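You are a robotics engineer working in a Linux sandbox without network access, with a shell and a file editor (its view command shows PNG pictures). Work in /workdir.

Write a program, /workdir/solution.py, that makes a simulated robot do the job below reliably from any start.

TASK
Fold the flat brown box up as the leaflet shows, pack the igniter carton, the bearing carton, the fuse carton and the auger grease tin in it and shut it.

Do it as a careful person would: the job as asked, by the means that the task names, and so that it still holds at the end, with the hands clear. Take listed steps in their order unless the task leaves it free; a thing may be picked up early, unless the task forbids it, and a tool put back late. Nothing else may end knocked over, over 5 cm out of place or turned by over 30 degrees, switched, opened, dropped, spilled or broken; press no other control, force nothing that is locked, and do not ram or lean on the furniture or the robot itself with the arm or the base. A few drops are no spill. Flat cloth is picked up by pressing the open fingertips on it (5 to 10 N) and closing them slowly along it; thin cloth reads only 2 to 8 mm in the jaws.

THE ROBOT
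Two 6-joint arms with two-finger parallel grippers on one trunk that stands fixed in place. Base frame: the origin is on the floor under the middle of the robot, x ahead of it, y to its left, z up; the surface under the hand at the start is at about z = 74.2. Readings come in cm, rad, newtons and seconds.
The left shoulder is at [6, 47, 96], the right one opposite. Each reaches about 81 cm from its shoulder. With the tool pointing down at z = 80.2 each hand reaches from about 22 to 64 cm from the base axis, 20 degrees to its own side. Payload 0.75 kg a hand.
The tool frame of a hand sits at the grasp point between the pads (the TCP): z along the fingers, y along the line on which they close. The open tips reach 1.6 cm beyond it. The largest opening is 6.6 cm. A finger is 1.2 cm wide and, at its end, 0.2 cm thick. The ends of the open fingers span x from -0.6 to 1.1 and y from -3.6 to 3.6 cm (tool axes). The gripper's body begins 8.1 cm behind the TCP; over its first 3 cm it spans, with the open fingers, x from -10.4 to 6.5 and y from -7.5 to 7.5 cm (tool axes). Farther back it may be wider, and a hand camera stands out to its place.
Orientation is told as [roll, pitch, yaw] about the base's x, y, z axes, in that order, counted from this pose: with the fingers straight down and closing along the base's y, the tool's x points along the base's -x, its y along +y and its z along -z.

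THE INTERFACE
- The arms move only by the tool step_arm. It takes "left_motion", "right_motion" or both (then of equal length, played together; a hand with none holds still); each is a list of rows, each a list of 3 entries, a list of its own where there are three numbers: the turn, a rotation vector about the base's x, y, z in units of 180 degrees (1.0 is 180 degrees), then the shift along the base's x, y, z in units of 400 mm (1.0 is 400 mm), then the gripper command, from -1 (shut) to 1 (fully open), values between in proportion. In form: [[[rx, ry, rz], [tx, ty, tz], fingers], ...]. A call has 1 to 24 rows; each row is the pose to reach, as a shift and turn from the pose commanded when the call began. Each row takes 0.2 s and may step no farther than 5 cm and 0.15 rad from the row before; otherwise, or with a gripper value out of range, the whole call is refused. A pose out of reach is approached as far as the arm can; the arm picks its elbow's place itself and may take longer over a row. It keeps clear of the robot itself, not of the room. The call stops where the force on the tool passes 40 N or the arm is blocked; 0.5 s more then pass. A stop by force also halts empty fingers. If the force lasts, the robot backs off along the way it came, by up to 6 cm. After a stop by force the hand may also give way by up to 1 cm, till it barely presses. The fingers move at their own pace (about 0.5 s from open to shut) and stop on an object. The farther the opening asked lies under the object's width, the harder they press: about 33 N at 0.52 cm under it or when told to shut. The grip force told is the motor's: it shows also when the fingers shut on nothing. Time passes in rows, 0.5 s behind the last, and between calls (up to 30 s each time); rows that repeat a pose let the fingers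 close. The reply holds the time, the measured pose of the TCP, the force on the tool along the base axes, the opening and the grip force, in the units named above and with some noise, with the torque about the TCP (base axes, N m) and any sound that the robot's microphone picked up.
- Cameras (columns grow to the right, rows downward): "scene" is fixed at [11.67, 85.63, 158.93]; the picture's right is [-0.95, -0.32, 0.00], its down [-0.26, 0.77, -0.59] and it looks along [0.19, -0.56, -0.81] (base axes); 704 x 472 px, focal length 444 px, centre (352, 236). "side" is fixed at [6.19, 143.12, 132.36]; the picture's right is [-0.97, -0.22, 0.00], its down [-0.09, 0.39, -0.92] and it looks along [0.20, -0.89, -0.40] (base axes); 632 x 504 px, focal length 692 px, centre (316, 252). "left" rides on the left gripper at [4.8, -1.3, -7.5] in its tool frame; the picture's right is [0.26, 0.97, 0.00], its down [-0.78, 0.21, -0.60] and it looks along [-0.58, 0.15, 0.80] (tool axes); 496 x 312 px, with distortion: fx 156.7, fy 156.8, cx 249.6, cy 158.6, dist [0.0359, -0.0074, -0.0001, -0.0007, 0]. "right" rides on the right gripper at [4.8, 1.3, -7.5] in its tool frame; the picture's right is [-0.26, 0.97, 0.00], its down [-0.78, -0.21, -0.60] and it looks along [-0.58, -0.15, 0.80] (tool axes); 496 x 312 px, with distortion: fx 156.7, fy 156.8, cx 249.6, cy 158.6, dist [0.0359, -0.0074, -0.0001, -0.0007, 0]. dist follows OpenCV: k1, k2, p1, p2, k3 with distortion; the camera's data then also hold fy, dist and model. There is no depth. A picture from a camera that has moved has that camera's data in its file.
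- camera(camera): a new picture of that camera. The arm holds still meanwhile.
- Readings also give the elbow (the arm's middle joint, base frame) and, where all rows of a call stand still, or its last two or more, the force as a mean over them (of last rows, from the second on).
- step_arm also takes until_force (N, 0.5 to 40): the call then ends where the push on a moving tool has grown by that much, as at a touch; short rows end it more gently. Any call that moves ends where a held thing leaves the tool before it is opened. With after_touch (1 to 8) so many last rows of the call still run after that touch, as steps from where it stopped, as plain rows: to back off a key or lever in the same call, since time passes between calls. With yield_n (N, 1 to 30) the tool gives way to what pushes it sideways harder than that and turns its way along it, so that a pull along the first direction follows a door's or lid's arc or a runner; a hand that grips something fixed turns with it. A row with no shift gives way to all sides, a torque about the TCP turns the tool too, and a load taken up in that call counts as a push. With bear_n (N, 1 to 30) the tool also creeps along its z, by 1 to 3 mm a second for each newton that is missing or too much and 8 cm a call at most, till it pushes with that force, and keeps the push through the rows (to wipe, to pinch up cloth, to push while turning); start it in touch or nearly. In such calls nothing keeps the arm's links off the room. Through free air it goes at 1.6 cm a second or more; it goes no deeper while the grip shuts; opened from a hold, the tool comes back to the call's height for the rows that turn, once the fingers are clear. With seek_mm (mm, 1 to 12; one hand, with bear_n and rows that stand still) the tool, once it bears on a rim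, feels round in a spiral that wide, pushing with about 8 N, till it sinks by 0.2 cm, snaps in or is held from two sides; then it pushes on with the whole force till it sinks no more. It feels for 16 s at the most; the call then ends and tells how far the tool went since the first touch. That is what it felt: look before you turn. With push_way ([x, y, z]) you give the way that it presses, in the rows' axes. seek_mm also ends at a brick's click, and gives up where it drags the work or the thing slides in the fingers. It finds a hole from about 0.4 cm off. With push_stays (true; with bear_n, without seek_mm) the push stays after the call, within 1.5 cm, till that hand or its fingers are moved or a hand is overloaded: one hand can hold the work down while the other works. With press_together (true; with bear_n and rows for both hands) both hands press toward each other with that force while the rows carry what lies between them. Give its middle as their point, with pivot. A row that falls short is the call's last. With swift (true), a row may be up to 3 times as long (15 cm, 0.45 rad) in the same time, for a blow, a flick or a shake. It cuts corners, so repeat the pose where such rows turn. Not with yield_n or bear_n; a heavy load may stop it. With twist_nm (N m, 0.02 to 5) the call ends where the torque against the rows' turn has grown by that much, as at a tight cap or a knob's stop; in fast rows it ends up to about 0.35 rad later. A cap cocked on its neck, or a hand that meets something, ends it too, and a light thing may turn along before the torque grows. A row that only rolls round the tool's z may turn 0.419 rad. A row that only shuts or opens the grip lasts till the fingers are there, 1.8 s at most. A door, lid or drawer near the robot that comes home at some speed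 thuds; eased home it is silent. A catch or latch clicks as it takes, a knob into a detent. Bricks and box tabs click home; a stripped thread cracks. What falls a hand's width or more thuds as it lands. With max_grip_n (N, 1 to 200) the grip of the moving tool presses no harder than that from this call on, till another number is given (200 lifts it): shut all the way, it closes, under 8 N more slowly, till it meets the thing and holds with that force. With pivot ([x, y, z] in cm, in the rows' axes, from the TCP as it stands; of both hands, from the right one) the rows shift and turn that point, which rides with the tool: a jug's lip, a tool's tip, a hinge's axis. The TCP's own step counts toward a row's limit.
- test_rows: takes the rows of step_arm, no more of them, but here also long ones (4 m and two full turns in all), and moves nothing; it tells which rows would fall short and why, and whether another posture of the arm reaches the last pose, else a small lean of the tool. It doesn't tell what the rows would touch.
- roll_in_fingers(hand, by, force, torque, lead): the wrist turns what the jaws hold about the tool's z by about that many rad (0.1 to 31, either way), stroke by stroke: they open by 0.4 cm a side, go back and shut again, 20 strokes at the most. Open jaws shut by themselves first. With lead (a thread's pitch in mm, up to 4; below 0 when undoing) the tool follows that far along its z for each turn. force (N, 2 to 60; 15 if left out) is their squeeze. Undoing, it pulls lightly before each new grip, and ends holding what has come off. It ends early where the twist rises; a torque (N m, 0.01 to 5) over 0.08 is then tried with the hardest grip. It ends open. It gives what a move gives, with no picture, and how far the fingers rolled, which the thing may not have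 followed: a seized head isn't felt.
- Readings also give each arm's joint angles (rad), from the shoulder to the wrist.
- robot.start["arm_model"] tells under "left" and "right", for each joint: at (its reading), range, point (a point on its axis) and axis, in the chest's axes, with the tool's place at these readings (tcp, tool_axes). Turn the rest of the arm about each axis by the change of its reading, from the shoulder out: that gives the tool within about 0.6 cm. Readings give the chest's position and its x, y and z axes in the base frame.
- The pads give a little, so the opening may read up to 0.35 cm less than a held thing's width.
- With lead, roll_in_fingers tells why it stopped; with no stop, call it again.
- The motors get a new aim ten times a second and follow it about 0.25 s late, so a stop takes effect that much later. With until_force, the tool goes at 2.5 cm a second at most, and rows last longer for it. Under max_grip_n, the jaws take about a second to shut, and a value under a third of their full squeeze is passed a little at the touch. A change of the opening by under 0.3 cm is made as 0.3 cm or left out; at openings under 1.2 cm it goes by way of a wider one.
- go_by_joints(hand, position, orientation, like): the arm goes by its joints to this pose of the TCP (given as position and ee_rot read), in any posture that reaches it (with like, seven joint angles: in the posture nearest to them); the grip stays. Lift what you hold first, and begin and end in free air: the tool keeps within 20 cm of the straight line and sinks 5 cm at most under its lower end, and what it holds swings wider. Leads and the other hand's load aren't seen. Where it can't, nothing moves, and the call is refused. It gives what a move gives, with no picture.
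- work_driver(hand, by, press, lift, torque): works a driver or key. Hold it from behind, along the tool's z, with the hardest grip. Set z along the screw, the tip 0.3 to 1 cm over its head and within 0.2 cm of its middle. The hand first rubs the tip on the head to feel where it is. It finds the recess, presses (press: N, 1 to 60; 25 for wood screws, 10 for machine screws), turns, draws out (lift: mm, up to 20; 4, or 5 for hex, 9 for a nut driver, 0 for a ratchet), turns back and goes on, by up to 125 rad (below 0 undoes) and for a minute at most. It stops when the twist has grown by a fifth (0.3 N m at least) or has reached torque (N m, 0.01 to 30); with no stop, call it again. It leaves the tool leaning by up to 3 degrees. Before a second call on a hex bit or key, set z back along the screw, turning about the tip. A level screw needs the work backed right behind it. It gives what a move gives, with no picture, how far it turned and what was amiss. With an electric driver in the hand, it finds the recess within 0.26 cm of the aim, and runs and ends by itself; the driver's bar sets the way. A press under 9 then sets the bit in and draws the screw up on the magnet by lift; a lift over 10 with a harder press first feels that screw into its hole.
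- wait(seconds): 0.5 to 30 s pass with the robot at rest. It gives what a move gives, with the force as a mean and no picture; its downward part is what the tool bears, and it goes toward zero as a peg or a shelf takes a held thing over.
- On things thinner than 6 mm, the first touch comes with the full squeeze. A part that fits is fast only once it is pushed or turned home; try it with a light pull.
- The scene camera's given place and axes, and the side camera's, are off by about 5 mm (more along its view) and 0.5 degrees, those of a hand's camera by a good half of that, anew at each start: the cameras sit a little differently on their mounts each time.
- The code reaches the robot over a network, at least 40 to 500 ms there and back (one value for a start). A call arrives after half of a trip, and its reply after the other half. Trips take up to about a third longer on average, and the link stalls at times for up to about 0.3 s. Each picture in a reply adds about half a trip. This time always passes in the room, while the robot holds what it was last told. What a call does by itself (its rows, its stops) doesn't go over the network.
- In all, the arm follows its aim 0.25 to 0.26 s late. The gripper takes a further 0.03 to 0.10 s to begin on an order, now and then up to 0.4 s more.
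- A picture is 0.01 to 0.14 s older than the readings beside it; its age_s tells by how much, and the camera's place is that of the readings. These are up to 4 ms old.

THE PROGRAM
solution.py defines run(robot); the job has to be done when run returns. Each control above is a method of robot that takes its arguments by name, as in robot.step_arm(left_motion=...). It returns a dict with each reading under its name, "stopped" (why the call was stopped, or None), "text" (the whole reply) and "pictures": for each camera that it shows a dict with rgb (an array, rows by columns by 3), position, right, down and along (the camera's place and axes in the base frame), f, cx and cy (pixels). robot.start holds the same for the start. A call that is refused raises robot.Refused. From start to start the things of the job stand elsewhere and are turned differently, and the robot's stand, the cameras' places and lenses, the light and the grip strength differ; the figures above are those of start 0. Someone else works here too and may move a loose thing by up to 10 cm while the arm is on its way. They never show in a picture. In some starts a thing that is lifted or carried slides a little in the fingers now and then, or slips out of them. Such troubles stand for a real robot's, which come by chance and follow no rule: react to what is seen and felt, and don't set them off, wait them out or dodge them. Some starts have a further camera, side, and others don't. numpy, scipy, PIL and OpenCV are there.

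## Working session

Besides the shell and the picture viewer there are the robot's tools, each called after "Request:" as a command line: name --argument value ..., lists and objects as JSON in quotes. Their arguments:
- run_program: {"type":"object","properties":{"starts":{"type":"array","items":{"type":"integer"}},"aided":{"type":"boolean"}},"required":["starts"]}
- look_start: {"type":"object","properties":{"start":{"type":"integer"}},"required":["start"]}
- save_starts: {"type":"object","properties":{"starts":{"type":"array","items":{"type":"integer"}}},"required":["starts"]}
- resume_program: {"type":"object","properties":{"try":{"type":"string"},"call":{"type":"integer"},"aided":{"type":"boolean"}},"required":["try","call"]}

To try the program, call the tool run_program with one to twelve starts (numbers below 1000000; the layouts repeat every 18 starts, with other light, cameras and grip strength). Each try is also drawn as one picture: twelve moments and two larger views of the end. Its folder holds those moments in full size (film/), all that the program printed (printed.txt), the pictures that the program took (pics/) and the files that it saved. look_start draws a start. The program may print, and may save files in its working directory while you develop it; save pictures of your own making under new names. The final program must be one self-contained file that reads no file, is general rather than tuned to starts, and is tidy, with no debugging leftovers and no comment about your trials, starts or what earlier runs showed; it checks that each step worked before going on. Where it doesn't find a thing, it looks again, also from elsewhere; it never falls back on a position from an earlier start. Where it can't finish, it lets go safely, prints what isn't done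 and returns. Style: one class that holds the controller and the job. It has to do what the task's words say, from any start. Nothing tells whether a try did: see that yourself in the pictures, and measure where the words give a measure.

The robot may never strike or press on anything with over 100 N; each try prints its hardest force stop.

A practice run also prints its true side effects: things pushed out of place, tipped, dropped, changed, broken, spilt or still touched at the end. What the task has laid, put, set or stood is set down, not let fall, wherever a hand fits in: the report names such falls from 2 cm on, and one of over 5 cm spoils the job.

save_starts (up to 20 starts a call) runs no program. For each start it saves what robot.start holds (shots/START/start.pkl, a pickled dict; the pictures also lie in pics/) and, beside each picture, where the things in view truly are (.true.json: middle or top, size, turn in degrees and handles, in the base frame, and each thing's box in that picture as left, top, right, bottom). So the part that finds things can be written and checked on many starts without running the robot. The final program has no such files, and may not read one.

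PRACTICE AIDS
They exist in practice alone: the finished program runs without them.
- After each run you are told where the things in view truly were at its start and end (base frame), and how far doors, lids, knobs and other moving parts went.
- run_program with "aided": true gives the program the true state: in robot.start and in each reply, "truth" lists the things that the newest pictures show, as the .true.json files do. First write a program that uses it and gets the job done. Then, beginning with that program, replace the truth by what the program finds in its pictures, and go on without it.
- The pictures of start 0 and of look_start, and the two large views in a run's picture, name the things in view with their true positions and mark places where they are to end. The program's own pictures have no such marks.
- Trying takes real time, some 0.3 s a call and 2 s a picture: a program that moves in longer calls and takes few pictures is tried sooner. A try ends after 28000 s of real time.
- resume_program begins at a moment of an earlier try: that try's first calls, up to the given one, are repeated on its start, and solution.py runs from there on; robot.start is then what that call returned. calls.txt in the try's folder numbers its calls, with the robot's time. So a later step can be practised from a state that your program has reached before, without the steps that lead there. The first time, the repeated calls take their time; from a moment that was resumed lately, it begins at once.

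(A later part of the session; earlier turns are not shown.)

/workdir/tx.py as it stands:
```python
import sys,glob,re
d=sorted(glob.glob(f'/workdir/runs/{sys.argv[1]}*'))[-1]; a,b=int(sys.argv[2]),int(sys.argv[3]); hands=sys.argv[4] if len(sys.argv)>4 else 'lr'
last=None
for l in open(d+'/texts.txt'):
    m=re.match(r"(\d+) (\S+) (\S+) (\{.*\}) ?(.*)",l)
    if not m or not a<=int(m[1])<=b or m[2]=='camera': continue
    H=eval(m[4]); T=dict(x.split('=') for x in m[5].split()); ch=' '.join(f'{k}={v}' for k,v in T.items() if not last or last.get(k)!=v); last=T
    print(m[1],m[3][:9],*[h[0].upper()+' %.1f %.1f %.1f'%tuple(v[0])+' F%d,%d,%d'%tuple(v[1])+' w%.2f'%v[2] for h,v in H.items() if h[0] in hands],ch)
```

```bash
cd /workdir && python3 tx.py 067_start0 118 138; echo; python3 tx.py 067_start5 138 149;  python3 tx.py 067_start5 172 200 r
```

```text
119 play L 9.0 5.4 1.9 F2,-1,2 w6.59 R 9.0 -6.2 1.7 F-5,-5,2 w6.59 x=32.6 y=7.8 yaw=-1.07
120 play L 9.0 5.5 0.8 F1,-1,1 w6.59 R 9.2 -6.0 0.8 F-5,-5,1 w6.59 
121 play L 9.1 5.6 0.4 F-2,2,11 w6.55 R 9.1 -6.0 0.3 F-1,-1,11 w6.59 
122 play L 9.2 5.6 0.4 F4,-3,25 w6.59 R 9.0 -6.0 0.2 F9,9,21 w6.59 
123 play L 9.2 5.6 0.4 F4,-4,24 w5.97 R 9.0 -6.0 0.2 F6,8,23 w5.93 y=7.7
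124 play L 9.1 5.6 0.5 F5,-5,22 w5.81 R 9.1 -6.1 0.2 F4,4,20 w5.77 fS=9.4
125 play L 9.2 5.7 0.7 F6,-3,-1 w4.76 R 9.0 -6.1 0.2 F4,2,22 w5.77 x=32.5 y=7.6 fS=8.6
126 play L 9.2 5.6 0.7 F-5,4,1 w6.55 R 9.0 -6.1 0.2 F2,4,22 w5.77 fS=8.3
127 play L 9.1 5.7 0.4 F-6,5,6 w6.55 R 9.0 -6.1 0.2 F5,4,21 w5.77 
128 play L 9.1 5.6 0.4 F4,-4,24 w6.55 R 9.0 -6.1 0.2 F6,6,18 w5.77 
129 play L 9.0 5.7 0.4 F2,-2,25 w5.69 R 9.0 -6.1 0.3 F2,3,22 w5.77 
130 play L 9.0 5.7 0.5 F-1,0,25 w5.69 R 9.6 -6.3 0.5 F6,3,0 w4.64 x=32.4 y=7.7 yaw=-1.07 fS=8.2
131 play L 9.0 5.7 0.5 F1,-2,24 w5.66 R 9.0 -6.0 0.3 F-4,-4,3 w6.59 y=7.8
132 play L 9.0 5.7 0.5 F1,-2,21 w5.66 R 9.0 -5.9 0.3 F-6,-6,9 w6.59 
133 play L 9.0 5.6 0.5 F2,-2,22 w5.66 R 9.0 -5.9 0.2 F5,6,23 w6.55 fS=8.3
134 play L 9.0 5.6 0.5 F1,-1,24 w5.66 R 9.0 -5.9 0.3 F6,6,23 w5.62 y=7.7
135 play L 9.0 5.6 0.4 F3,-4,24 w5.34 R 9.1 -6.2 0.1 F8,7,19 w5.07 x=32.2 fS=20.8
136 play L 9.4 5.8 0.3 F6,-5,19 w4.72 R 9.6 -6.2 0.2 F1,2,21 w4.64 fS=34.7
137 play L 9.4 5.8 0.3 F0,1,6 w4.60 R 9.7 -6.2 0.2 F-2,-2,3 w4.68 x=32.1 y=7.6 fS=33.1
138 play L 9.7 5.7 0.6 F2,-1,2 w6.08 R 10.1 -6.2 0.7 F2,-1,4 w6.12 x=31.9 y=7.7 yaw=-1.07 fS=13.4

138 play L 9.0 5.5 0.3 F-1,0,28 w5.61 R 9.3 -6.0 0.5 F-5,-5,2 w6.57 x=32.8 y=6.9 yaw=3.72
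139 play L 9.0 5.5 0.3 F-1,0,27 w5.61 R 9.3 -6.0 0.5 F-4,-4,8 w6.57 
140 play L 9.0 5.5 0.3 F-1,-1,26 w5.61 R 9.3 -6.1 0.4 F5,7,22 w6.57 x=32.9
141 play L 9.1 5.5 0.3 F-1,-1,27 w5.61 R 9.2 -6.1 0.4 F1,3,22 w5.49 
142 play L 9.2 5.4 0.4 F0,-2,25 w5.37 R 9.4 -6.4 0.4 F4,4,16 w4.92 x=32.7 y=7 yaw=2.93 fS=11.5
143 play L 8.9 5.5 0.1 F-4,0,25 w3.99 R 9.3 -6.3 0.3 F-4,-3,30 w4.02 
144 play L 8.9 5.5 0.1 F-3,-1,23 w3.96 R 9.8 -6.4 0.5 F-11,-12,28 w4.11 
145 play L 10.8 5.6 0.5 F-2,4,2 w4.08 R 9.8 -6.3 0.4 F-10,-11,29 w4.05 x=32.8 y=7.1 yaw=2.15
146 play L 10.9 5.5 0.5 F-3,3,0 w6.57 R 9.9 -6.3 0.5 F-10,-11,28 w4.08 
147 play L 10.8 5.5 0.3 F1,-3,17 w6.45 R 9.9 -6.3 0.5 F-7,-8,27 w4.05 
148 play L 10.8 5.6 0.4 F-2,3,5 w6.57 R 9.9 -6.3 0.6 F-1,-3,2 w4.11 x=32.9 yaw=2.93
149 play L 10.8 5.5 0.4 F-1,1,2 w6.54 R 10.2 -6.3 0.9 F3,1,2 w5.58 x=32.8 y=7.2 yaw=2.15
172 play R 9.0 -5.9 0.6 F-5,-5,0 w6.60 x=32.5 y=7 yaw=2.93 fS=7.5
173 play R 9.0 -6.0 0.4 F-4,-4,6 w6.60 fS=7.6
174 play R 8.9 -6.0 0.4 F11,14,18 w6.54 
175 play R 8.8 -6.0 0.3 F10,11,20 w5.73 fS=7.5
176 play R 8.8 -6.5 0.3 F7,8,21 w4.86 x=32.1 yaw=1.86 fS=18.2
177 play R 9.3 -6.4 0.4 F-3,-3,28 w4.53 fS=30.5
178 play R 9.5 -6.5 0.5 F-5,-5,24 w4.53 
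179 play R 9.5 -6.4 0.5 F-6,-7,25 w4.53 fS=30.4
180 play R 9.5 -6.4 0.5 F-5,-6,26 w4.53 fS=30
181 play R 9.5 -6.4 0.5 F-3,-2,22 w4.53 fS=29.9
182 play R 9.5 -6.3 0.6 F-1,-1,7 w4.41 x=32.2 fS=38.8
183 play R 9.7 -6.3 1.0 F3,6,3 w5.79 x=32.1 yaw=1.36 fS=14.8
184 play R 6.2 -8.0 8.3 F3,4,-2 w5.88 x=32 y=6.9 yaw=1.07
185 play R -0.9 -11.9 22.4 F0,1,-3 w6.60 
190 play R 16.3 -4.4 4.2 F1,1,2 w6.60 
194 play R 16.2 -4.4 2.1 F0,1,2 w6.60 
195 play R 16.3 -4.5 1.1 F-4,-4,2 w6.60 
196 play R 16.4 -4.4 1.2 F-3,-4,1 w6.60 x=32.1 y=6.7
197 play R 16.4 -4.3 1.2 F-4,-5,1 w6.60 
198 play R 13.9 -3.8 0.6 F-6,-5,6 w6.57 fS=1.8
199 play R 5.9 -4.8 1.3 F-1,-2,2 w6.60 y=6.8 fS=10
200 play R 5.2 -5.0 0.5 F1,-2,12 w6.54 x=32
```

```bash
cd /workdir && python3 tx.py 067_start14 117 132 r; python3 tx.py 067_start14 236 262 r;  python3 tx.py 067_start14 290 322 r
```

```text
117 play R 15.9 -4.6 1.8 F0,-1,2 w6.59 x=30.9 y=8.2 fS=23.4
118 play R 15.8 -4.4 1.1 F2,1,2 w6.59 
119 play R 15.9 -4.4 1.1 F1,1,1 w6.59 x=31 y=8.1
120 play R 15.8 -4.4 1.0 F1,0,1 w6.59 
121 play R 15.0 -4.4 1.0 F2,-6,4 w6.59 fS=11.6
122 play R 7.1 -4.3 3.1 F5,-1,11 w6.59 x=30.9 fS=140 fFE=-9.1 fBE=-9.1
123 play R 7.0 -4.3 2.8 F3,0,13 w6.59 fS=142 fFE=-16.7 fBE=-16.6
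124 play R 7.1 -4.3 3.2 F3,-2,1 w6.59 fS=139 fFE=-11.5 fBE=-11.5
125 <lambda> R 7.2 -4.1 3.5 F2,-1,0 w6.59 fS=134 fFE=-4.5 fBE=-4.5
126 play R 12.9 -4.2 7.3 F-5,-7,0 w6.59 fS=78.5
127 play R 13.0 -4.1 7.4 F-4,-5,0 w6.59 x=30.7 y=8.3 fS=78.4
128 play R -1.0 -11.9 22.1 F3,4,-1 w6.59 
236 play R 12.6 -13.4 6.4 F0,1,2 w5.99 x=35 y=6.8 yaw=-1.07 fS=78.5 fFE=-1.8 fBE=-4.3 nS=80.4
240 play R 12.6 -13.2 1.9 F-3,-3,2 w5.99 
241 play R 7.9 -15.9 0.8 F4,3,-2 w3.05 fS=77.3 fFE=45.6
242 play R 6.6 -7.2 1.1 F-6,-6,1 w4.54 fS=77.1 fFE=124
243 play R 8.4 -5.6 0.8 F-5,-6,1 w1.86 fS=87.1 fFE=159
244 play R 6.3 -11.8 7.0 F-1,-1,-4 w5.56 fS=76.1 fFE=84.5
245 play R -0.9 -12.1 21.9 F3,3,0 w6.56 
250 play R -12.5 -13.2 6.6 F1,0,1 w5.97 
254 play R -12.6 -13.3 2.0 F1,1,1 w5.97 
255 play R -8.0 -15.9 0.7 F4,4,-2 w2.97 fS=76 nS=78.7 nFE=44.6
256 play R -6.7 -7.2 0.7 F-2,-5,0 w4.51 nS=75.6 nFE=125
257 play R -8.4 -5.6 0.7 F-2,-4,1 w2.08 nS=83.7 nFE=158
258 play R -6.3 -11.8 6.9 F-1,0,-3 w5.56 nS=78.9 nFE=84.5
259 play R -0.7 -12.0 22.0 F1,0,-2 w6.56 
290 play R -0.8 -12.7 22.2 F1,1,-2 w6.56 x=35 y=7.6 yaw=-1.07 FW=29.8 WT=1 IW=1.1 fS=78.7 fFE=84.5 fBE=-4.3 nS=78.9 nFE=84.5
291 play R 0.2 -20.9 7.6 F1,0,2 w1.46 
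295 play R -0.1 -20.8 3.9 F1,0,2 w1.46 y=7.7
296 play R -0.2 -9.2 9.3 F-4,-7,-1 w1.43 y=7.8 FW=85.1 WT=6 IW=5.1 fS=78.1 fFE=88.3 nS=78.6 nFE=88.4
297 play R -0.3 -4.7 6.0 F-2,-3,11 w4.97 FW=92.4 WT=62.9 IW=16 fS=82.6 fFE=110 nS=82.6 nFE=110
298 play R -0.2 -4.7 5.2 F-13,-21,29 w4.35 y=7.9 FW=92 WT=46.9 IW=48.4 fS=83.9 fFE=109 nS=83.8 nFE=108
299 play R -0.1 -5.5 4.5 F-13,-16,31 w3.73 x=35.1 FW=91.2 WT=25.2 IW=83.2 fS=85.1 fFE=103 nS=84.9 nFE=103
300 play R -0.5 -7.1 0.3 F-4,-4,4 w2.54 FW=89.1 WT=63 IW=104 fS=87.6 fFE=89.5 nS=87.6 nFE=89.5
301 play R -0.5 -7.5 0.3 F6,13,-2 w1.94 FW=89.5 IW=109 fS=87.7 fFE=89.7 nS=87.7 nFE=89.7
302 play R -0.6 -8.1 0.2 F5,13,-6 w1.16 x=35 FW=90.3 WT=63.3 IW=116 fS=88 fFE=89.9 nS=88 nFE=89.9
303 play R -0.7 -8.2 0.2 F4,11,-2 w0.81 y=7.8 WT=63.2 fFE=89.8 nFE=89.8
304 play R -0.5 -8.3 0.5 F0,4,-5 w2.57 FW=89.7 WT=57.3 IW=114 fS=87.8 fFE=89.6 nS=87.8 nFE=89.6
305 play R -0.3 -8.4 2.2 F0,2,-2 w2.59 FW=88.9 WT=52.2 IW=108 fS=87.7 fFE=89.5 nS=87.7 nFE=89.5
306 play R -0.2 -8.5 2.5 F1,0,4 w0.97 FW=90.5 WT=55.8 IW=120 fFE=89.9 nFE=89.9
307 play R -0.2 -8.4 2.8 F0,0,-6 w1.22 FW=90.1 WT=53.4 IW=119 fS=87.6 fFE=89.7 nS=87.6 nFE=89.7
308 play R -0.0 -8.6 2.8 F1,1,4 w0.81 x=35.1 y=7.9 FW=90.6 WT=57.6 IW=121 fS=87.7 fFE=90 nS=87.7 nFE=90
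309 play R -0.0 -8.6 2.8 F1,1,22 w0.81 FW=90.5 WT=59.8 IW=120 fS=87.8 nS=87.8
310 play R -0.3 -8.9 1.5 F0,2,2 w2.54 FW=89.8 WT=56 IW=115 fS=87.7 fFE=89.6 nS=87.7 nFE=89.6
311 play R -0.1 -8.2 3.7 F0,2,-1 w2.57 FW=86.5 WT=46 IW=94.7 fS=87.4 fFE=89.2 nS=87.4 nFE=89.2
312 play R 0.2 -8.4 3.6 F-11,-15,16 w0.92 x=35.2 y=8 FW=90.5 WT=54.5 IW=120 fS=87.6 fFE=90 nS=87.6 nFE=90
313 play R 0.5 -8.5 1.9 F2,3,17 w0.89 WT=60.1 IW=119 fS=87.8 nS=87.8
314 play R 0.2 -8.8 0.7 F-1,0,1 w2.51 FW=90.1 WT=56.6 IW=117 fFE=89.7 nFE=89.7
315 play R 0.4 -8.1 2.8 F0,2,-3 w2.54 FW=88.3 WT=49.7 IW=105 fS=87.6 fFE=89.4 nS=87.6 nFE=89.4
316 play R 0.4 -8.4 2.8 F4,7,-1 w0.92 FW=90.5 WT=55.9 IW=121 fS=87.7 fFE=90 nS=87.7 nFE=90
317 play R 0.5 -8.5 2.1 F3,5,18 w0.86 WT=60.3 IW=119 fS=87.8 nS=87.9
318 play R -0.0 -8.9 0.5 F2,6,1 w2.51 FW=90.2 WT=57.2 IW=118 fFE=89.7 nS=87.8 nFE=89.7
319 play R 0.1 -8.6 2.5 F0,3,-4 w2.54 FW=89.4 WT=50.7 IW=114 fS=87.6 fFE=89.5 nS=87.7 nFE=89.5
320 play R 0.0 -8.5 2.7 F-1,0,2 w0.84 y=7.8 FW=90.6 WT=56.8 IW=122 fS=87.7 fFE=90 nS=87.8 nFE=90
321 play R 0.1 -8.6 2.4 F-4,-2,24 w0.84 y=7.9 FW=90.5 WT=60.3 IW=119 fS=87.9 nS=87.9
322 play R -0.2 -9.1 0.3 F-1,1,1 w2.57 y=7.8 FW=90.2 WT=56.9 IW=118 fS=87.8 fFE=89.7 nS=87.8 nFE=89.7
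```

```bash
cd /workdir && ls && wc -l src/*.py && cat src/0_head.py src/1_arms.py
```

```text
L.sh
__pycache__
build.py
cal0.py
cal1.py
cal2.py
core.py
ctl.py
dev.py
dry.py
exp.py
fits.pkl
full.py
geo.py
goods.py
job.py
lib.py
mont.py
old
pics
plot.py
runs
shots
sight.py
solution.py
src
start0
summ.py
sysid.py
t.py
t1.py
t2.py
t3.py
t4.py
t5.py
t6.py
t7.py
t8.py
t9.py
tx.py
vis0.py
  100 src/0_head.py
  259 src/1_arms.py
  278 src/2_sight.py
  246 src/3_goods.py
  142 src/4_sides.py
  141 src/5_front.py
  172 src/6_lid.py
   43 src/9_tail.py
 1381 total
import re
from types import SimpleNamespace

import cv2
import numpy as np
from scipy.linalg import block_diag

HANDS = ('left', 'right')
X, Y, Z = np.eye(3)
JOINTS = [0, 1, 3, 4, 5, 6]
STIFFNESS = np.array([180., 280, 280, 60, 110, 20])
OPEN = 6.6
TABLE = 74.2
CARD = 0.3
GOODS_GRIP = 9
FIRM = 10.5
TIN = 'auger grease tin'
# Length, width and height of each thing to pack, and the length and width of its label or lid.
GOODS = {'igniter carton': (11.0, 3.2, 2.2, 10.0, 2.7), 'bearing carton': (4.6, 4.6, 2.0, 4.1, 3.6),
         'fuse carton': (6.2, 3.8, 2.0, 5.8, 3.2), TIN: (4.8, 4.8, 2.1, 4.8, 4.8)}
# Where each goes in the box.
SLOTS = {'igniter carton': (-2.7, 4.6, 0), 'bearing carton': (5.9, 3.7, 0), 'fuse carton': (-3.5, -3, 0), TIN: (4, -3, 0)}


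def vec(*a):
    return np.array(a, float)


def unit(v):
    return np.asarray(v, float) / np.linalg.norm(v)


def turn(rotvec):
    return cv2.Rodrigues(np.asarray(rotvec, float))[0]


def rotvec(R):
    return cv2.Rodrigues(R)[0].ravel()


def rot(axis, degrees):
    return turn(unit(axis) * np.radians(degrees))


def cs(degrees):
    return np.cos(np.radians(degrees)), np.sin(np.radians(degrees))


def tool(yaw, lean_y=0, lean_x=0):
    """Fingers down and turned by yaw, then swung to point toward +y, then toward +x."""
    return rot(Y, -lean_x) @ rot(X, lean_y) @ rot(Z, yaw) @ np.diag([-1., 1, -1])


def mirrored(half):
    return half + [(-u, v) for u, v in half[::-1]]


def blank():
    """The blank's panels: name, parent, a point on the crease, the way out from it, and the outline."""
    panels = [('floor', None, (0, 0), (0, 0), mirrored([(10.15, -9.15), (10.15, 9.15)])),
              ('front', 'floor', (0, -9.15), (0, -1), mirrored([(10.3, -14.05), (10.3, -9.15)])),
              ('rim', 'front', (0, -14.05), (0, -1), mirrored([(9.85, -14.73), (9.85, -14.05)])),
              ('inner', 'rim', (0, -14.73), (0, -1), mirrored([(3.8, -19.3), (4.05, -19.6), (7.25, -19.6), (7.5, -19.3), (9.53, -19.3), (9.85, -14.73)])),
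              ('back', 'floor', (0, 9.15), (0, 1), mirrored([(10.3, 9.15), (10.3, 14.09)])),
              ('lid', 'back', (0, 14.09), (0, 1), mirrored([(9.67, 14.09), (9.67, 31.4)])),
              ('flap', 'lid', (0, 31.4), (0, 1), mirrored([(9.1, 31.4), (8.1, 35.4)]))]
    for m, end in ((1, 'far '), (-1, 'near ')):
        for name, parent, crease, way, outline in (
                ('side', 'floor', (10.15, 0), (1, 0), [(10.15, -8.8), (15.08, -8.8), (15.08, 8.8), (10.15, 8.8)]),
                ('front ear', end + 'side', (0, -8.8), (0, -1), [(10.45, -8.8), (10.45, -14.7), (13.85, -14.7), (14.87, -12.85), (14.87, -8.8)]),
                ('back ear', end + 'side', (0, 8.8), (0, 1), [(10.45, 8.8), (14.87, 8.8), (14.87, 12.7), (13.85, 14.53), (10.45, 14.53)]),
                ('wing', 'lid', (9.67, 0), (1, 0), [(9.67, 14.6), (11, 15.2), (12.5, 16.9), (13.8, 19.3), (13.8, 29.1), (9.67, 30.7)])):
            panels.append((end + name, parent, np.multiply(crease, (m, 1)), np.multiply(way, (m, 1)), np.multiply(outline, (m, 1))[::m]))
    return panels


PANELS = blank()
STATE = ['x', 'y', 'yaw'] + [panel[0] for panel in PANELS[1:]]


class Trouble(Exception):
    """A step cannot be done."""


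class Part:
    def __init__(self, robot):
        self.robot = robot
        self.reply = robot.start
        self.arms = {hand: self.new_arm(hand) for hand in HANDS}
        self.carrying, self.clicks = False, 0
        self.cameras = {}
        for name, picture in robot.start['pictures'].items():
            self.cameras[name] = self.new_camera(name, picture)
        self.error_doubt = np.diag(np.concatenate([camera.doubt for camera in self.cameras.values()]) ** 2)
        self.errors = np.zeros(len(self.error_doubt))
        outlines = [self.outline(np.array(panel[4], float)) for panel in PANELS]
        self.owner = np.concatenate([[i] * len(points) for i, points in enumerate(outlines)])
        self.plain = np.vstack(outlines)
        self.box, self.doubt = np.zeros(len(STATE)), np.zeros(len(STATE))
        self.goods = {}
class Part:
    # ---------------------------------------------------------------- arm model
    def new_arm(self, hand):
        model = self.robot.start['arm_model'][hand]
        chest = np.array(self.robot.start['chest position'])
        u, _, vt = np.linalg.svd(np.array(model['tool_axes']).T)
        arm = SimpleNamespace(
            hand=hand, zero=np.array(model['at'])[JOINTS], limits=np.array(model['range'])[JOINTS],
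            points=np.array(model['point'])[JOINTS] + chest, axes=np.array([unit(model['axis'][j]) for j in JOINTS]),
            tcp=np.array(model['tcp']) + chest, tool=u @ vt, offset=np.zeros(6), shift=np.zeros(3),
            slack=np.zeros(6), bias=np.zeros(6), push=np.zeros(3), touch=np.zeros(3), grip=OPEN,
            doubt=np.diag(np.r_[[.5] * 3, [.02] * 3, np.radians([.15, .5, .4, .2, .2, .2])] ** 2))
        self.read(arm)
        p, R = self.forward(arm, arm.q)[:2]
        arm.aim, arm.goal = (p + Z, R), arm.q
        return arm

    def read(self, arm):
        arm.q = np.array(self.reply[arm.hand + '_joint angles'])[JOINTS]
        arm.force = np.array(self.reply[arm.hand + '_ft_force'])
        arm.width = self.reply[arm.hand + '_grip_width']

    def forward(self, arm, q):
        """Tool position, tool axes and Jacobian at these joint angles."""
        R, t, axes, points = np.eye(3), np.zeros(3), [], []
        for axis, point, angle in zip(arm.axes, arm.points, q - arm.zero):
            axes.append(R @ axis)
            points.append(R @ point + t)
            Q = turn(axis * angle)
            t, R = t + R @ (point - Q @ point), R @ Q
        p = R @ arm.tcp + t
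        return p, R @ arm.tool, np.vstack([np.cross(axes, p - np.array(points)).T, np.array(axes).T])

    def inverse(self, arm, p, R, q):
        """Joint angles near q for a tool pose, and what is left of the error in cm."""
        weight = vec(1, 1, 1, 20, 20, 20)
        for _ in range(80):
            P, Q, J = self.forward(arm, q)
            error = weight * np.r_[p - P, rotvec(R @ Q.T)]
            if np.abs(error).max() < 2e-3:
                break
            J = J * weight[:, None]
            step = np.linalg.solve(J.T @ J + 0.05 * np.eye(6), J.T @ error)
            q = q + step * min(1, 0.3 / np.abs(step).max())
        return q, np.abs(error).max()

    def true_pose(self, arm, q=None):
        p, R, _ = self.forward(arm, (arm.q if q is None else q) + arm.offset)
        return p + arm.shift, R

    def joints_for(self, arm, p, R, near=None):
        """Motor angles that put the real tool at a pose, or None where that is out of reach."""
        if near is None:
            wrist = p - 20 * R[:, 2] - arm.points[1]
            seed = vec(np.arctan2(wrist[1], wrist[0]) * np.sign(arm.axes[0, 2]), 0.5, 1.2, 0, 1.4, 0)
            twist = self.forward(arm, seed)[1].T @ R
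            seed[5] = np.arctan2(twist[1, 0], twist[0, 0]) * np.sign(arm.axes[5] @ arm.tool[:, 2])
        else:
            seed = near + arm.offset
        q, error = self.inverse(arm, p - arm.shift, R, seed)
        q = q - arm.offset
        if near is None:
            q[5] = (q[5] + np.pi) % (2 * np.pi) - np.pi
        inside = np.all((q > arm.limits[:, 0] + 0.03) & (q < arm.limits[:, 1] - 0.03))
        return q if inside and error < 0.05 and q[2] > 0.3 and q[4] > 0.12 else None

    def lag(self, arm, q):
        """How far the motors' aim has to lead the joints, for gravity and friction."""
        p, R, _ = self.forward(arm, q)
        out = [np.hypot(*(p - back * R[:, 2] - arm.points[1])[:2]) for back in (20, 11)]
        load = 2.75 * np.sin(q[1] + 0.197) + 0.043 * out[0] + 0.093 * out[1]
        friction = vec(.15, .13 * load, .48, .18, .22, .17)
        return arm.bias + np.radians(vec(0, -.15 * load, -.3, 0, .1, 0) + arm.slack * friction)

    def learn(self, arm, moved):
        """Kalman update of the commanded pose and the joints' sag from a stop in free air."""
        aimed = self.inverse(arm, *arm.aim, arm.q)[0]
        _, R, J = self.forward(arm, aimed)
        J[3:] = R.T @ J[3:]
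        H = np.hstack([-np.linalg.inv(J), np.eye(6)])
        noise = np.radians([.1, .25, .25, .2, .2, .2]) * np.where(moved, 1, [2, 6, 3, 2, 2, 2])
        P = arm.doubt + np.diag(np.r_[[.02] * 3, [.0005] * 3, np.radians([.05, .15, .15, .1, .1, .1])] ** 2)
        gain = P @ H.T @ np.linalg.inv(H @ P @ H.T + np.diag(noise ** 2))
        change = gain @ (aimed - arm.q - self.lag(arm, arm.q))
        arm.doubt = (np.eye(12) - gain @ H) @ P
        arm.aim = (arm.aim[0] + change[:3], arm.aim[1] @ turn(change[3:6]))
        arm.bias = arm.bias + change[6:]

    # ---------------------------------------------------------------- moving
    def waypoint(self, point, R, grip=None, push=(0, 0, 0), touch=1.6 * Z):
        """The hand's point touch, by default that between its fingertips, at a point in the box's frame."""
        R = self.axes @ R
        return SimpleNamespace(p=self.origin + self.axes @ vec(*point) - R @ touch, R=R, touch=touch, grip=grip,
                               push=self.axes @ vec(*push), q=None)

    def spot(self, point, R, side=None, width=0., grip=None, push=(0, 0, 0)):
        """A waypoint for the lowest corner of a fingertip; side names the finger by the way in which it lies."""
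        y = 0 if side is None else np.sign(R[:, 1] @ side) * width / 2
        return self.waypoint(point, R, grip, push, vec(-0.6 * np.clip(R[2, 0] * 10, -1, 1), y, 1.6))

    def grasp(self, point, along, across, grip=None, push=(0, 0, 0)):
        """A waypoint by the way that the fingers point and the way that they close."""
        z = unit(along)
        y = unit(across - z * (across @ z))
        return self.waypoint(point, np.column_stack([np.cross(y, z), y, z]), grip, push)

    def here(self, hand, shift=(0, 0, 0), grip=None):
        """A waypoint at the hand's present goal, shifted along the base axes, with no push."""
        arm = self.arms[hand]
        p, R = self.true_pose(arm, arm.goal)
        return SimpleNamespace(p=p + shift, R=R, touch=arm.touch, grip=grip, push=np.zeros(3), q=None)

    def plan(self, ways, step, swing):
        """Joint angles, grip, push and contact point of each hand for each row."""
        rows = {h: [] for h in ways}
        state = {h: (self.arms[h].goal, self.arms[h].grip, self.arms[h].push, self.arms[h].touch) for h in ways}
        for i in range(max(map(len, ways.values()))):
            ends = {h: way[min(i, len(way) - 1)] for h, way in ways.items()}
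            starts = {h: self.true_pose(self.arms[h], state[h][0]) for h in ways}
            count = 1
            for h, end in ends.items():
                angle = np.linalg.norm(rotvec(end.R @ starts[h][1].T))
                if end.q is not None:
                    angle = max(angle, np.abs(end.q - state[h][0]).max())
                count = max(count, int(max(np.linalg.norm(end.p - starts[h][0]) / step, angle / swing)) + 1)
            for h, end in ends.items():
                (q0, grip, push, touch), (p, R) = state[h], starts[h]
                q, w = q0, rotvec(end.R @ R.T)
                for f in np.arange(1, count + 1) / count:
                    if end.q is not None:
                        q = q0 + f * (end.q - q0)
                    else:
                        Q = turn(w * f) @ R
                        tip = (1 - f) * (p + R @ end.touch) + f * (end.p + end.R @ end.touch)
                        q = self.joints_for(self.arms[h], tip - Q @ end.touch, Q, q)
                    if q is None:
                        raise Trouble(f'the {h} hand cannot reach {end.p.round(1)}')
                    rows[h].append((q, grip if end.grip is None else end.grip, push + f * (end.push - push), end.touch))
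                state[h] = rows[h][-1]
        return rows

    def wind_up(self, arm):
        """How far each joint yields under the arm's push."""
        _, R, J = self.forward(arm, arm.goal + arm.offset)
        return J.T @ np.r_[arm.push, np.cross(R @ arm.touch, arm.push)] / 100 / STIFFNESS

    def motor_angles(self, arm):
        """Where the motors have to aim for the arm to stand at its goal and exert its push."""
        return arm.goal + self.lag(arm, arm.goal) + self.wind_up(arm)

    def aim_for(self, arm, q, grip, push, touch):
        """The next row. Friction is made up for along a joint's motion, or along a firm push where it hardly moves."""
        step = q - arm.goal
        arm.goal, arm.grip, arm.push, arm.touch = q, grip, push, touch
        arm.slack = np.clip(arm.slack + step / 0.002, -1, 1)
        if np.linalg.norm(push) > FIRM:
            arm.slack = np.where(np.abs(step) < 0.012, np.clip(self.wind_up(arm) / 0.005, -1, 1), arm.slack)
        return self.forward(arm, self.motor_angles(arm))[:2] + (grip,)

    def move(self, left=None, right=None, step=3., swing=0.12, dwell=1, free=(), **options):
        """Play waypoints on one or both hands. Hands named in free end in free air."""
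        ways = {h: w if isinstance(w, list) else [w] for h, w in zip(HANDS, (left, right)) if w is not None}
        plan = self.plan(ways, step, swing)
        arms = [self.arms[h] for h in ways]
        before = [arm.q for arm in arms]
        aims = [[self.aim_for(arm, *row) for row in plan[arm.hand] + plan[arm.hand][-1:] * dwell] for arm in arms]
        self.play([dict(zip(ways, row)) for row in zip(*aims)], options)
        for arm, q in zip(arms, before):
            if arm.hand in free:
                self.learn(arm, (np.abs(arm.slack) > 0.99) & ((arm.q - q) * arm.slack > 0.004))
                arm.goal = arm.q

    def play(self, aims, options):
        """Send aims to the motors. Card that merely shifts between the jaws doesn't end the motion."""
        while aims:
            rows, last = [], {h: self.arms[h].aim for h in aims[0]}
            for i, row in enumerate(aims):
                gaps = {h: (row[h][0] - p, rotvec(row[h][1] @ R.T)) for h, (p, R, *_) in last.items()}
                count = 1 + int(max(max(np.linalg.norm(d) / 4.9, np.linalg.norm(w) / 0.147) for d, w in gaps.values()))
                rows += [(i + int(f == 1), {h: (last[h][0] + f * d, turn(f * w) @ last[h][1], row[h][2])
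                                            for h, (d, w) in gaps.items()}) for f in np.arange(1, count + 1) / count]
                last = row
            rows = rows[:24]
            motions = {}
            for h in last:
                p0, R0 = self.arms[h].aim
                motions[h + '_motion'] = [[(rotvec(R @ R0.T) / np.pi).tolist(), ((p - p0) / 40).tolist(),
                                           float(np.clip(grip / 3.3 - 1, -1, 1))] for p, R, grip in (r[h] for _, r in rows)]
            text = self.call('step_arm', **motions, **options)['text']
            slipped = re.search(r'stopped in row (\d+).*held thing left', text)
            short = [float(cm) + 15 * float(rad) for cm, rad in re.findall(r'short by ([\d.]+) cm and ([\d.]+) rad', text)]
            if self.reply['stopped']:
                for arm in self.arms.values():
                    arm.aim = self.forward(arm, arm.q)[:2]
                    arm.doubt[:6, :6] += np.diag([.05] * 3 + [.0001] * 3)
                if not slipped or self.carrying:
                    for arm in self.arms.values():
                        arm.goal, arm.push = arm.q, np.zeros(3)
                    raise Trouble(self.reply['stopped'])
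                idle = {h: (*self.forward(arm, self.motor_angles(arm))[:2], arm.grip) for h, arm in self.arms.items()}
                aims = [{**idle, **row} for row in aims[max(0, rows[int(slipped[1]) - 1][0] - 1):]]
                continue
            for h, (p, R, _) in rows[-1][1].items():
                self.arms[h].aim = (p, R)
                self.arms[h].doubt[:6, :6] += bool(short) * np.diag([1.] * 3 + [.001] * 3)
            if max(short, default=0) > 1.5:
                for h in last:
                    self.arms[h].goal, self.arms[h].push = self.arms[h].q, np.zeros(3)
                raise Trouble('a hand fell short of its aim')
            aims = aims[rows[-1][0]:]

    def call(self, name, **arguments):
        self.reply = getattr(self.robot, name)(**arguments)
        self.clicks += str(self.reply.get('heard')).count('click')
        if 'left_joint angles' in self.reply:
            for arm in self.arms.values():
                self.read(arm)
        return self.reply

    def raised(self, way, rise, grip=None):
        return SimpleNamespace(**{**vars(way), 'p': way.p + rise * Z, 'push': np.zeros(3), 'grip': grip, 'q': None})

    def travel(self, left=None, right=None, height=9., **options):
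        """Rise till the fingertips are height over the table, swing over and sink to the waypoints."""
        ways = {}
        for hand, way in zip(HANDS, (left, right)):
            if way is not None:
                now, level = self.here(hand), TABLE + height + 1.6
                over = self.raised(way, max(0, level - way.p[2]), way.grip)
                over.q = self.joints_for(self.arms[hand], over.p, over.R)
                if over.q is None:
                    raise Trouble(f'the {hand} hand cannot reach {over.p.round(1)}')
                ways[hand] = [self.raised(now, max(0, level - now.p[2])), over, way]
        self.move(**ways, step=4, swing=0.14, free=list(ways), **options)

    def approach(self, ways, gaps=(4, 1.5, 0.6), height=9., **options):
        """Come to just over the waypoints that ways() gives, in stages that each correct the aim, with a look on the way."""
        for _ in range(4):
            before = ways()
            self.travel(**{h: self.raised(w, gaps[0], w.grip) for h, w in before.items()}, height=height, **options)
            self.look(glance=True)
            if all(np.linalg.norm(w.p - before[h].p) < 1.2 for h, w in ways().items()):
                break
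        for gap in gaps[1:]:
            self.move(**{h: self.raised(w, gap) for h, w in ways().items()}, free=list(before))

    def tip(self, hand):
        """Where a hand's point of contact is, in the box's frame."""
        p, R = self.true_pose(self.arms[hand])
        return self.axes.T @ (p + R @ self.arms[hand].touch - self.origin)

    def anchored(self, hand, way):
        """A waypoint's posture and push, at the place where the hand has come to rest."""
        return SimpleNamespace(**{**vars(way), 'p': self.origin + self.axes @ self.tip(hand) - way.R @ way.touch - 0.03 * Z})

    def bear(self, **ways):
        """Set fingertips down softly, then push as the waypoints say from where they came to rest."""
        self.move(**{h: SimpleNamespace(**{**vars(w), 'push': 6 * unit(w.push)}) for h, w in ways.items()})
        self.move(**{h: self.anchored(h, w) for h, w in ways.items()})
```

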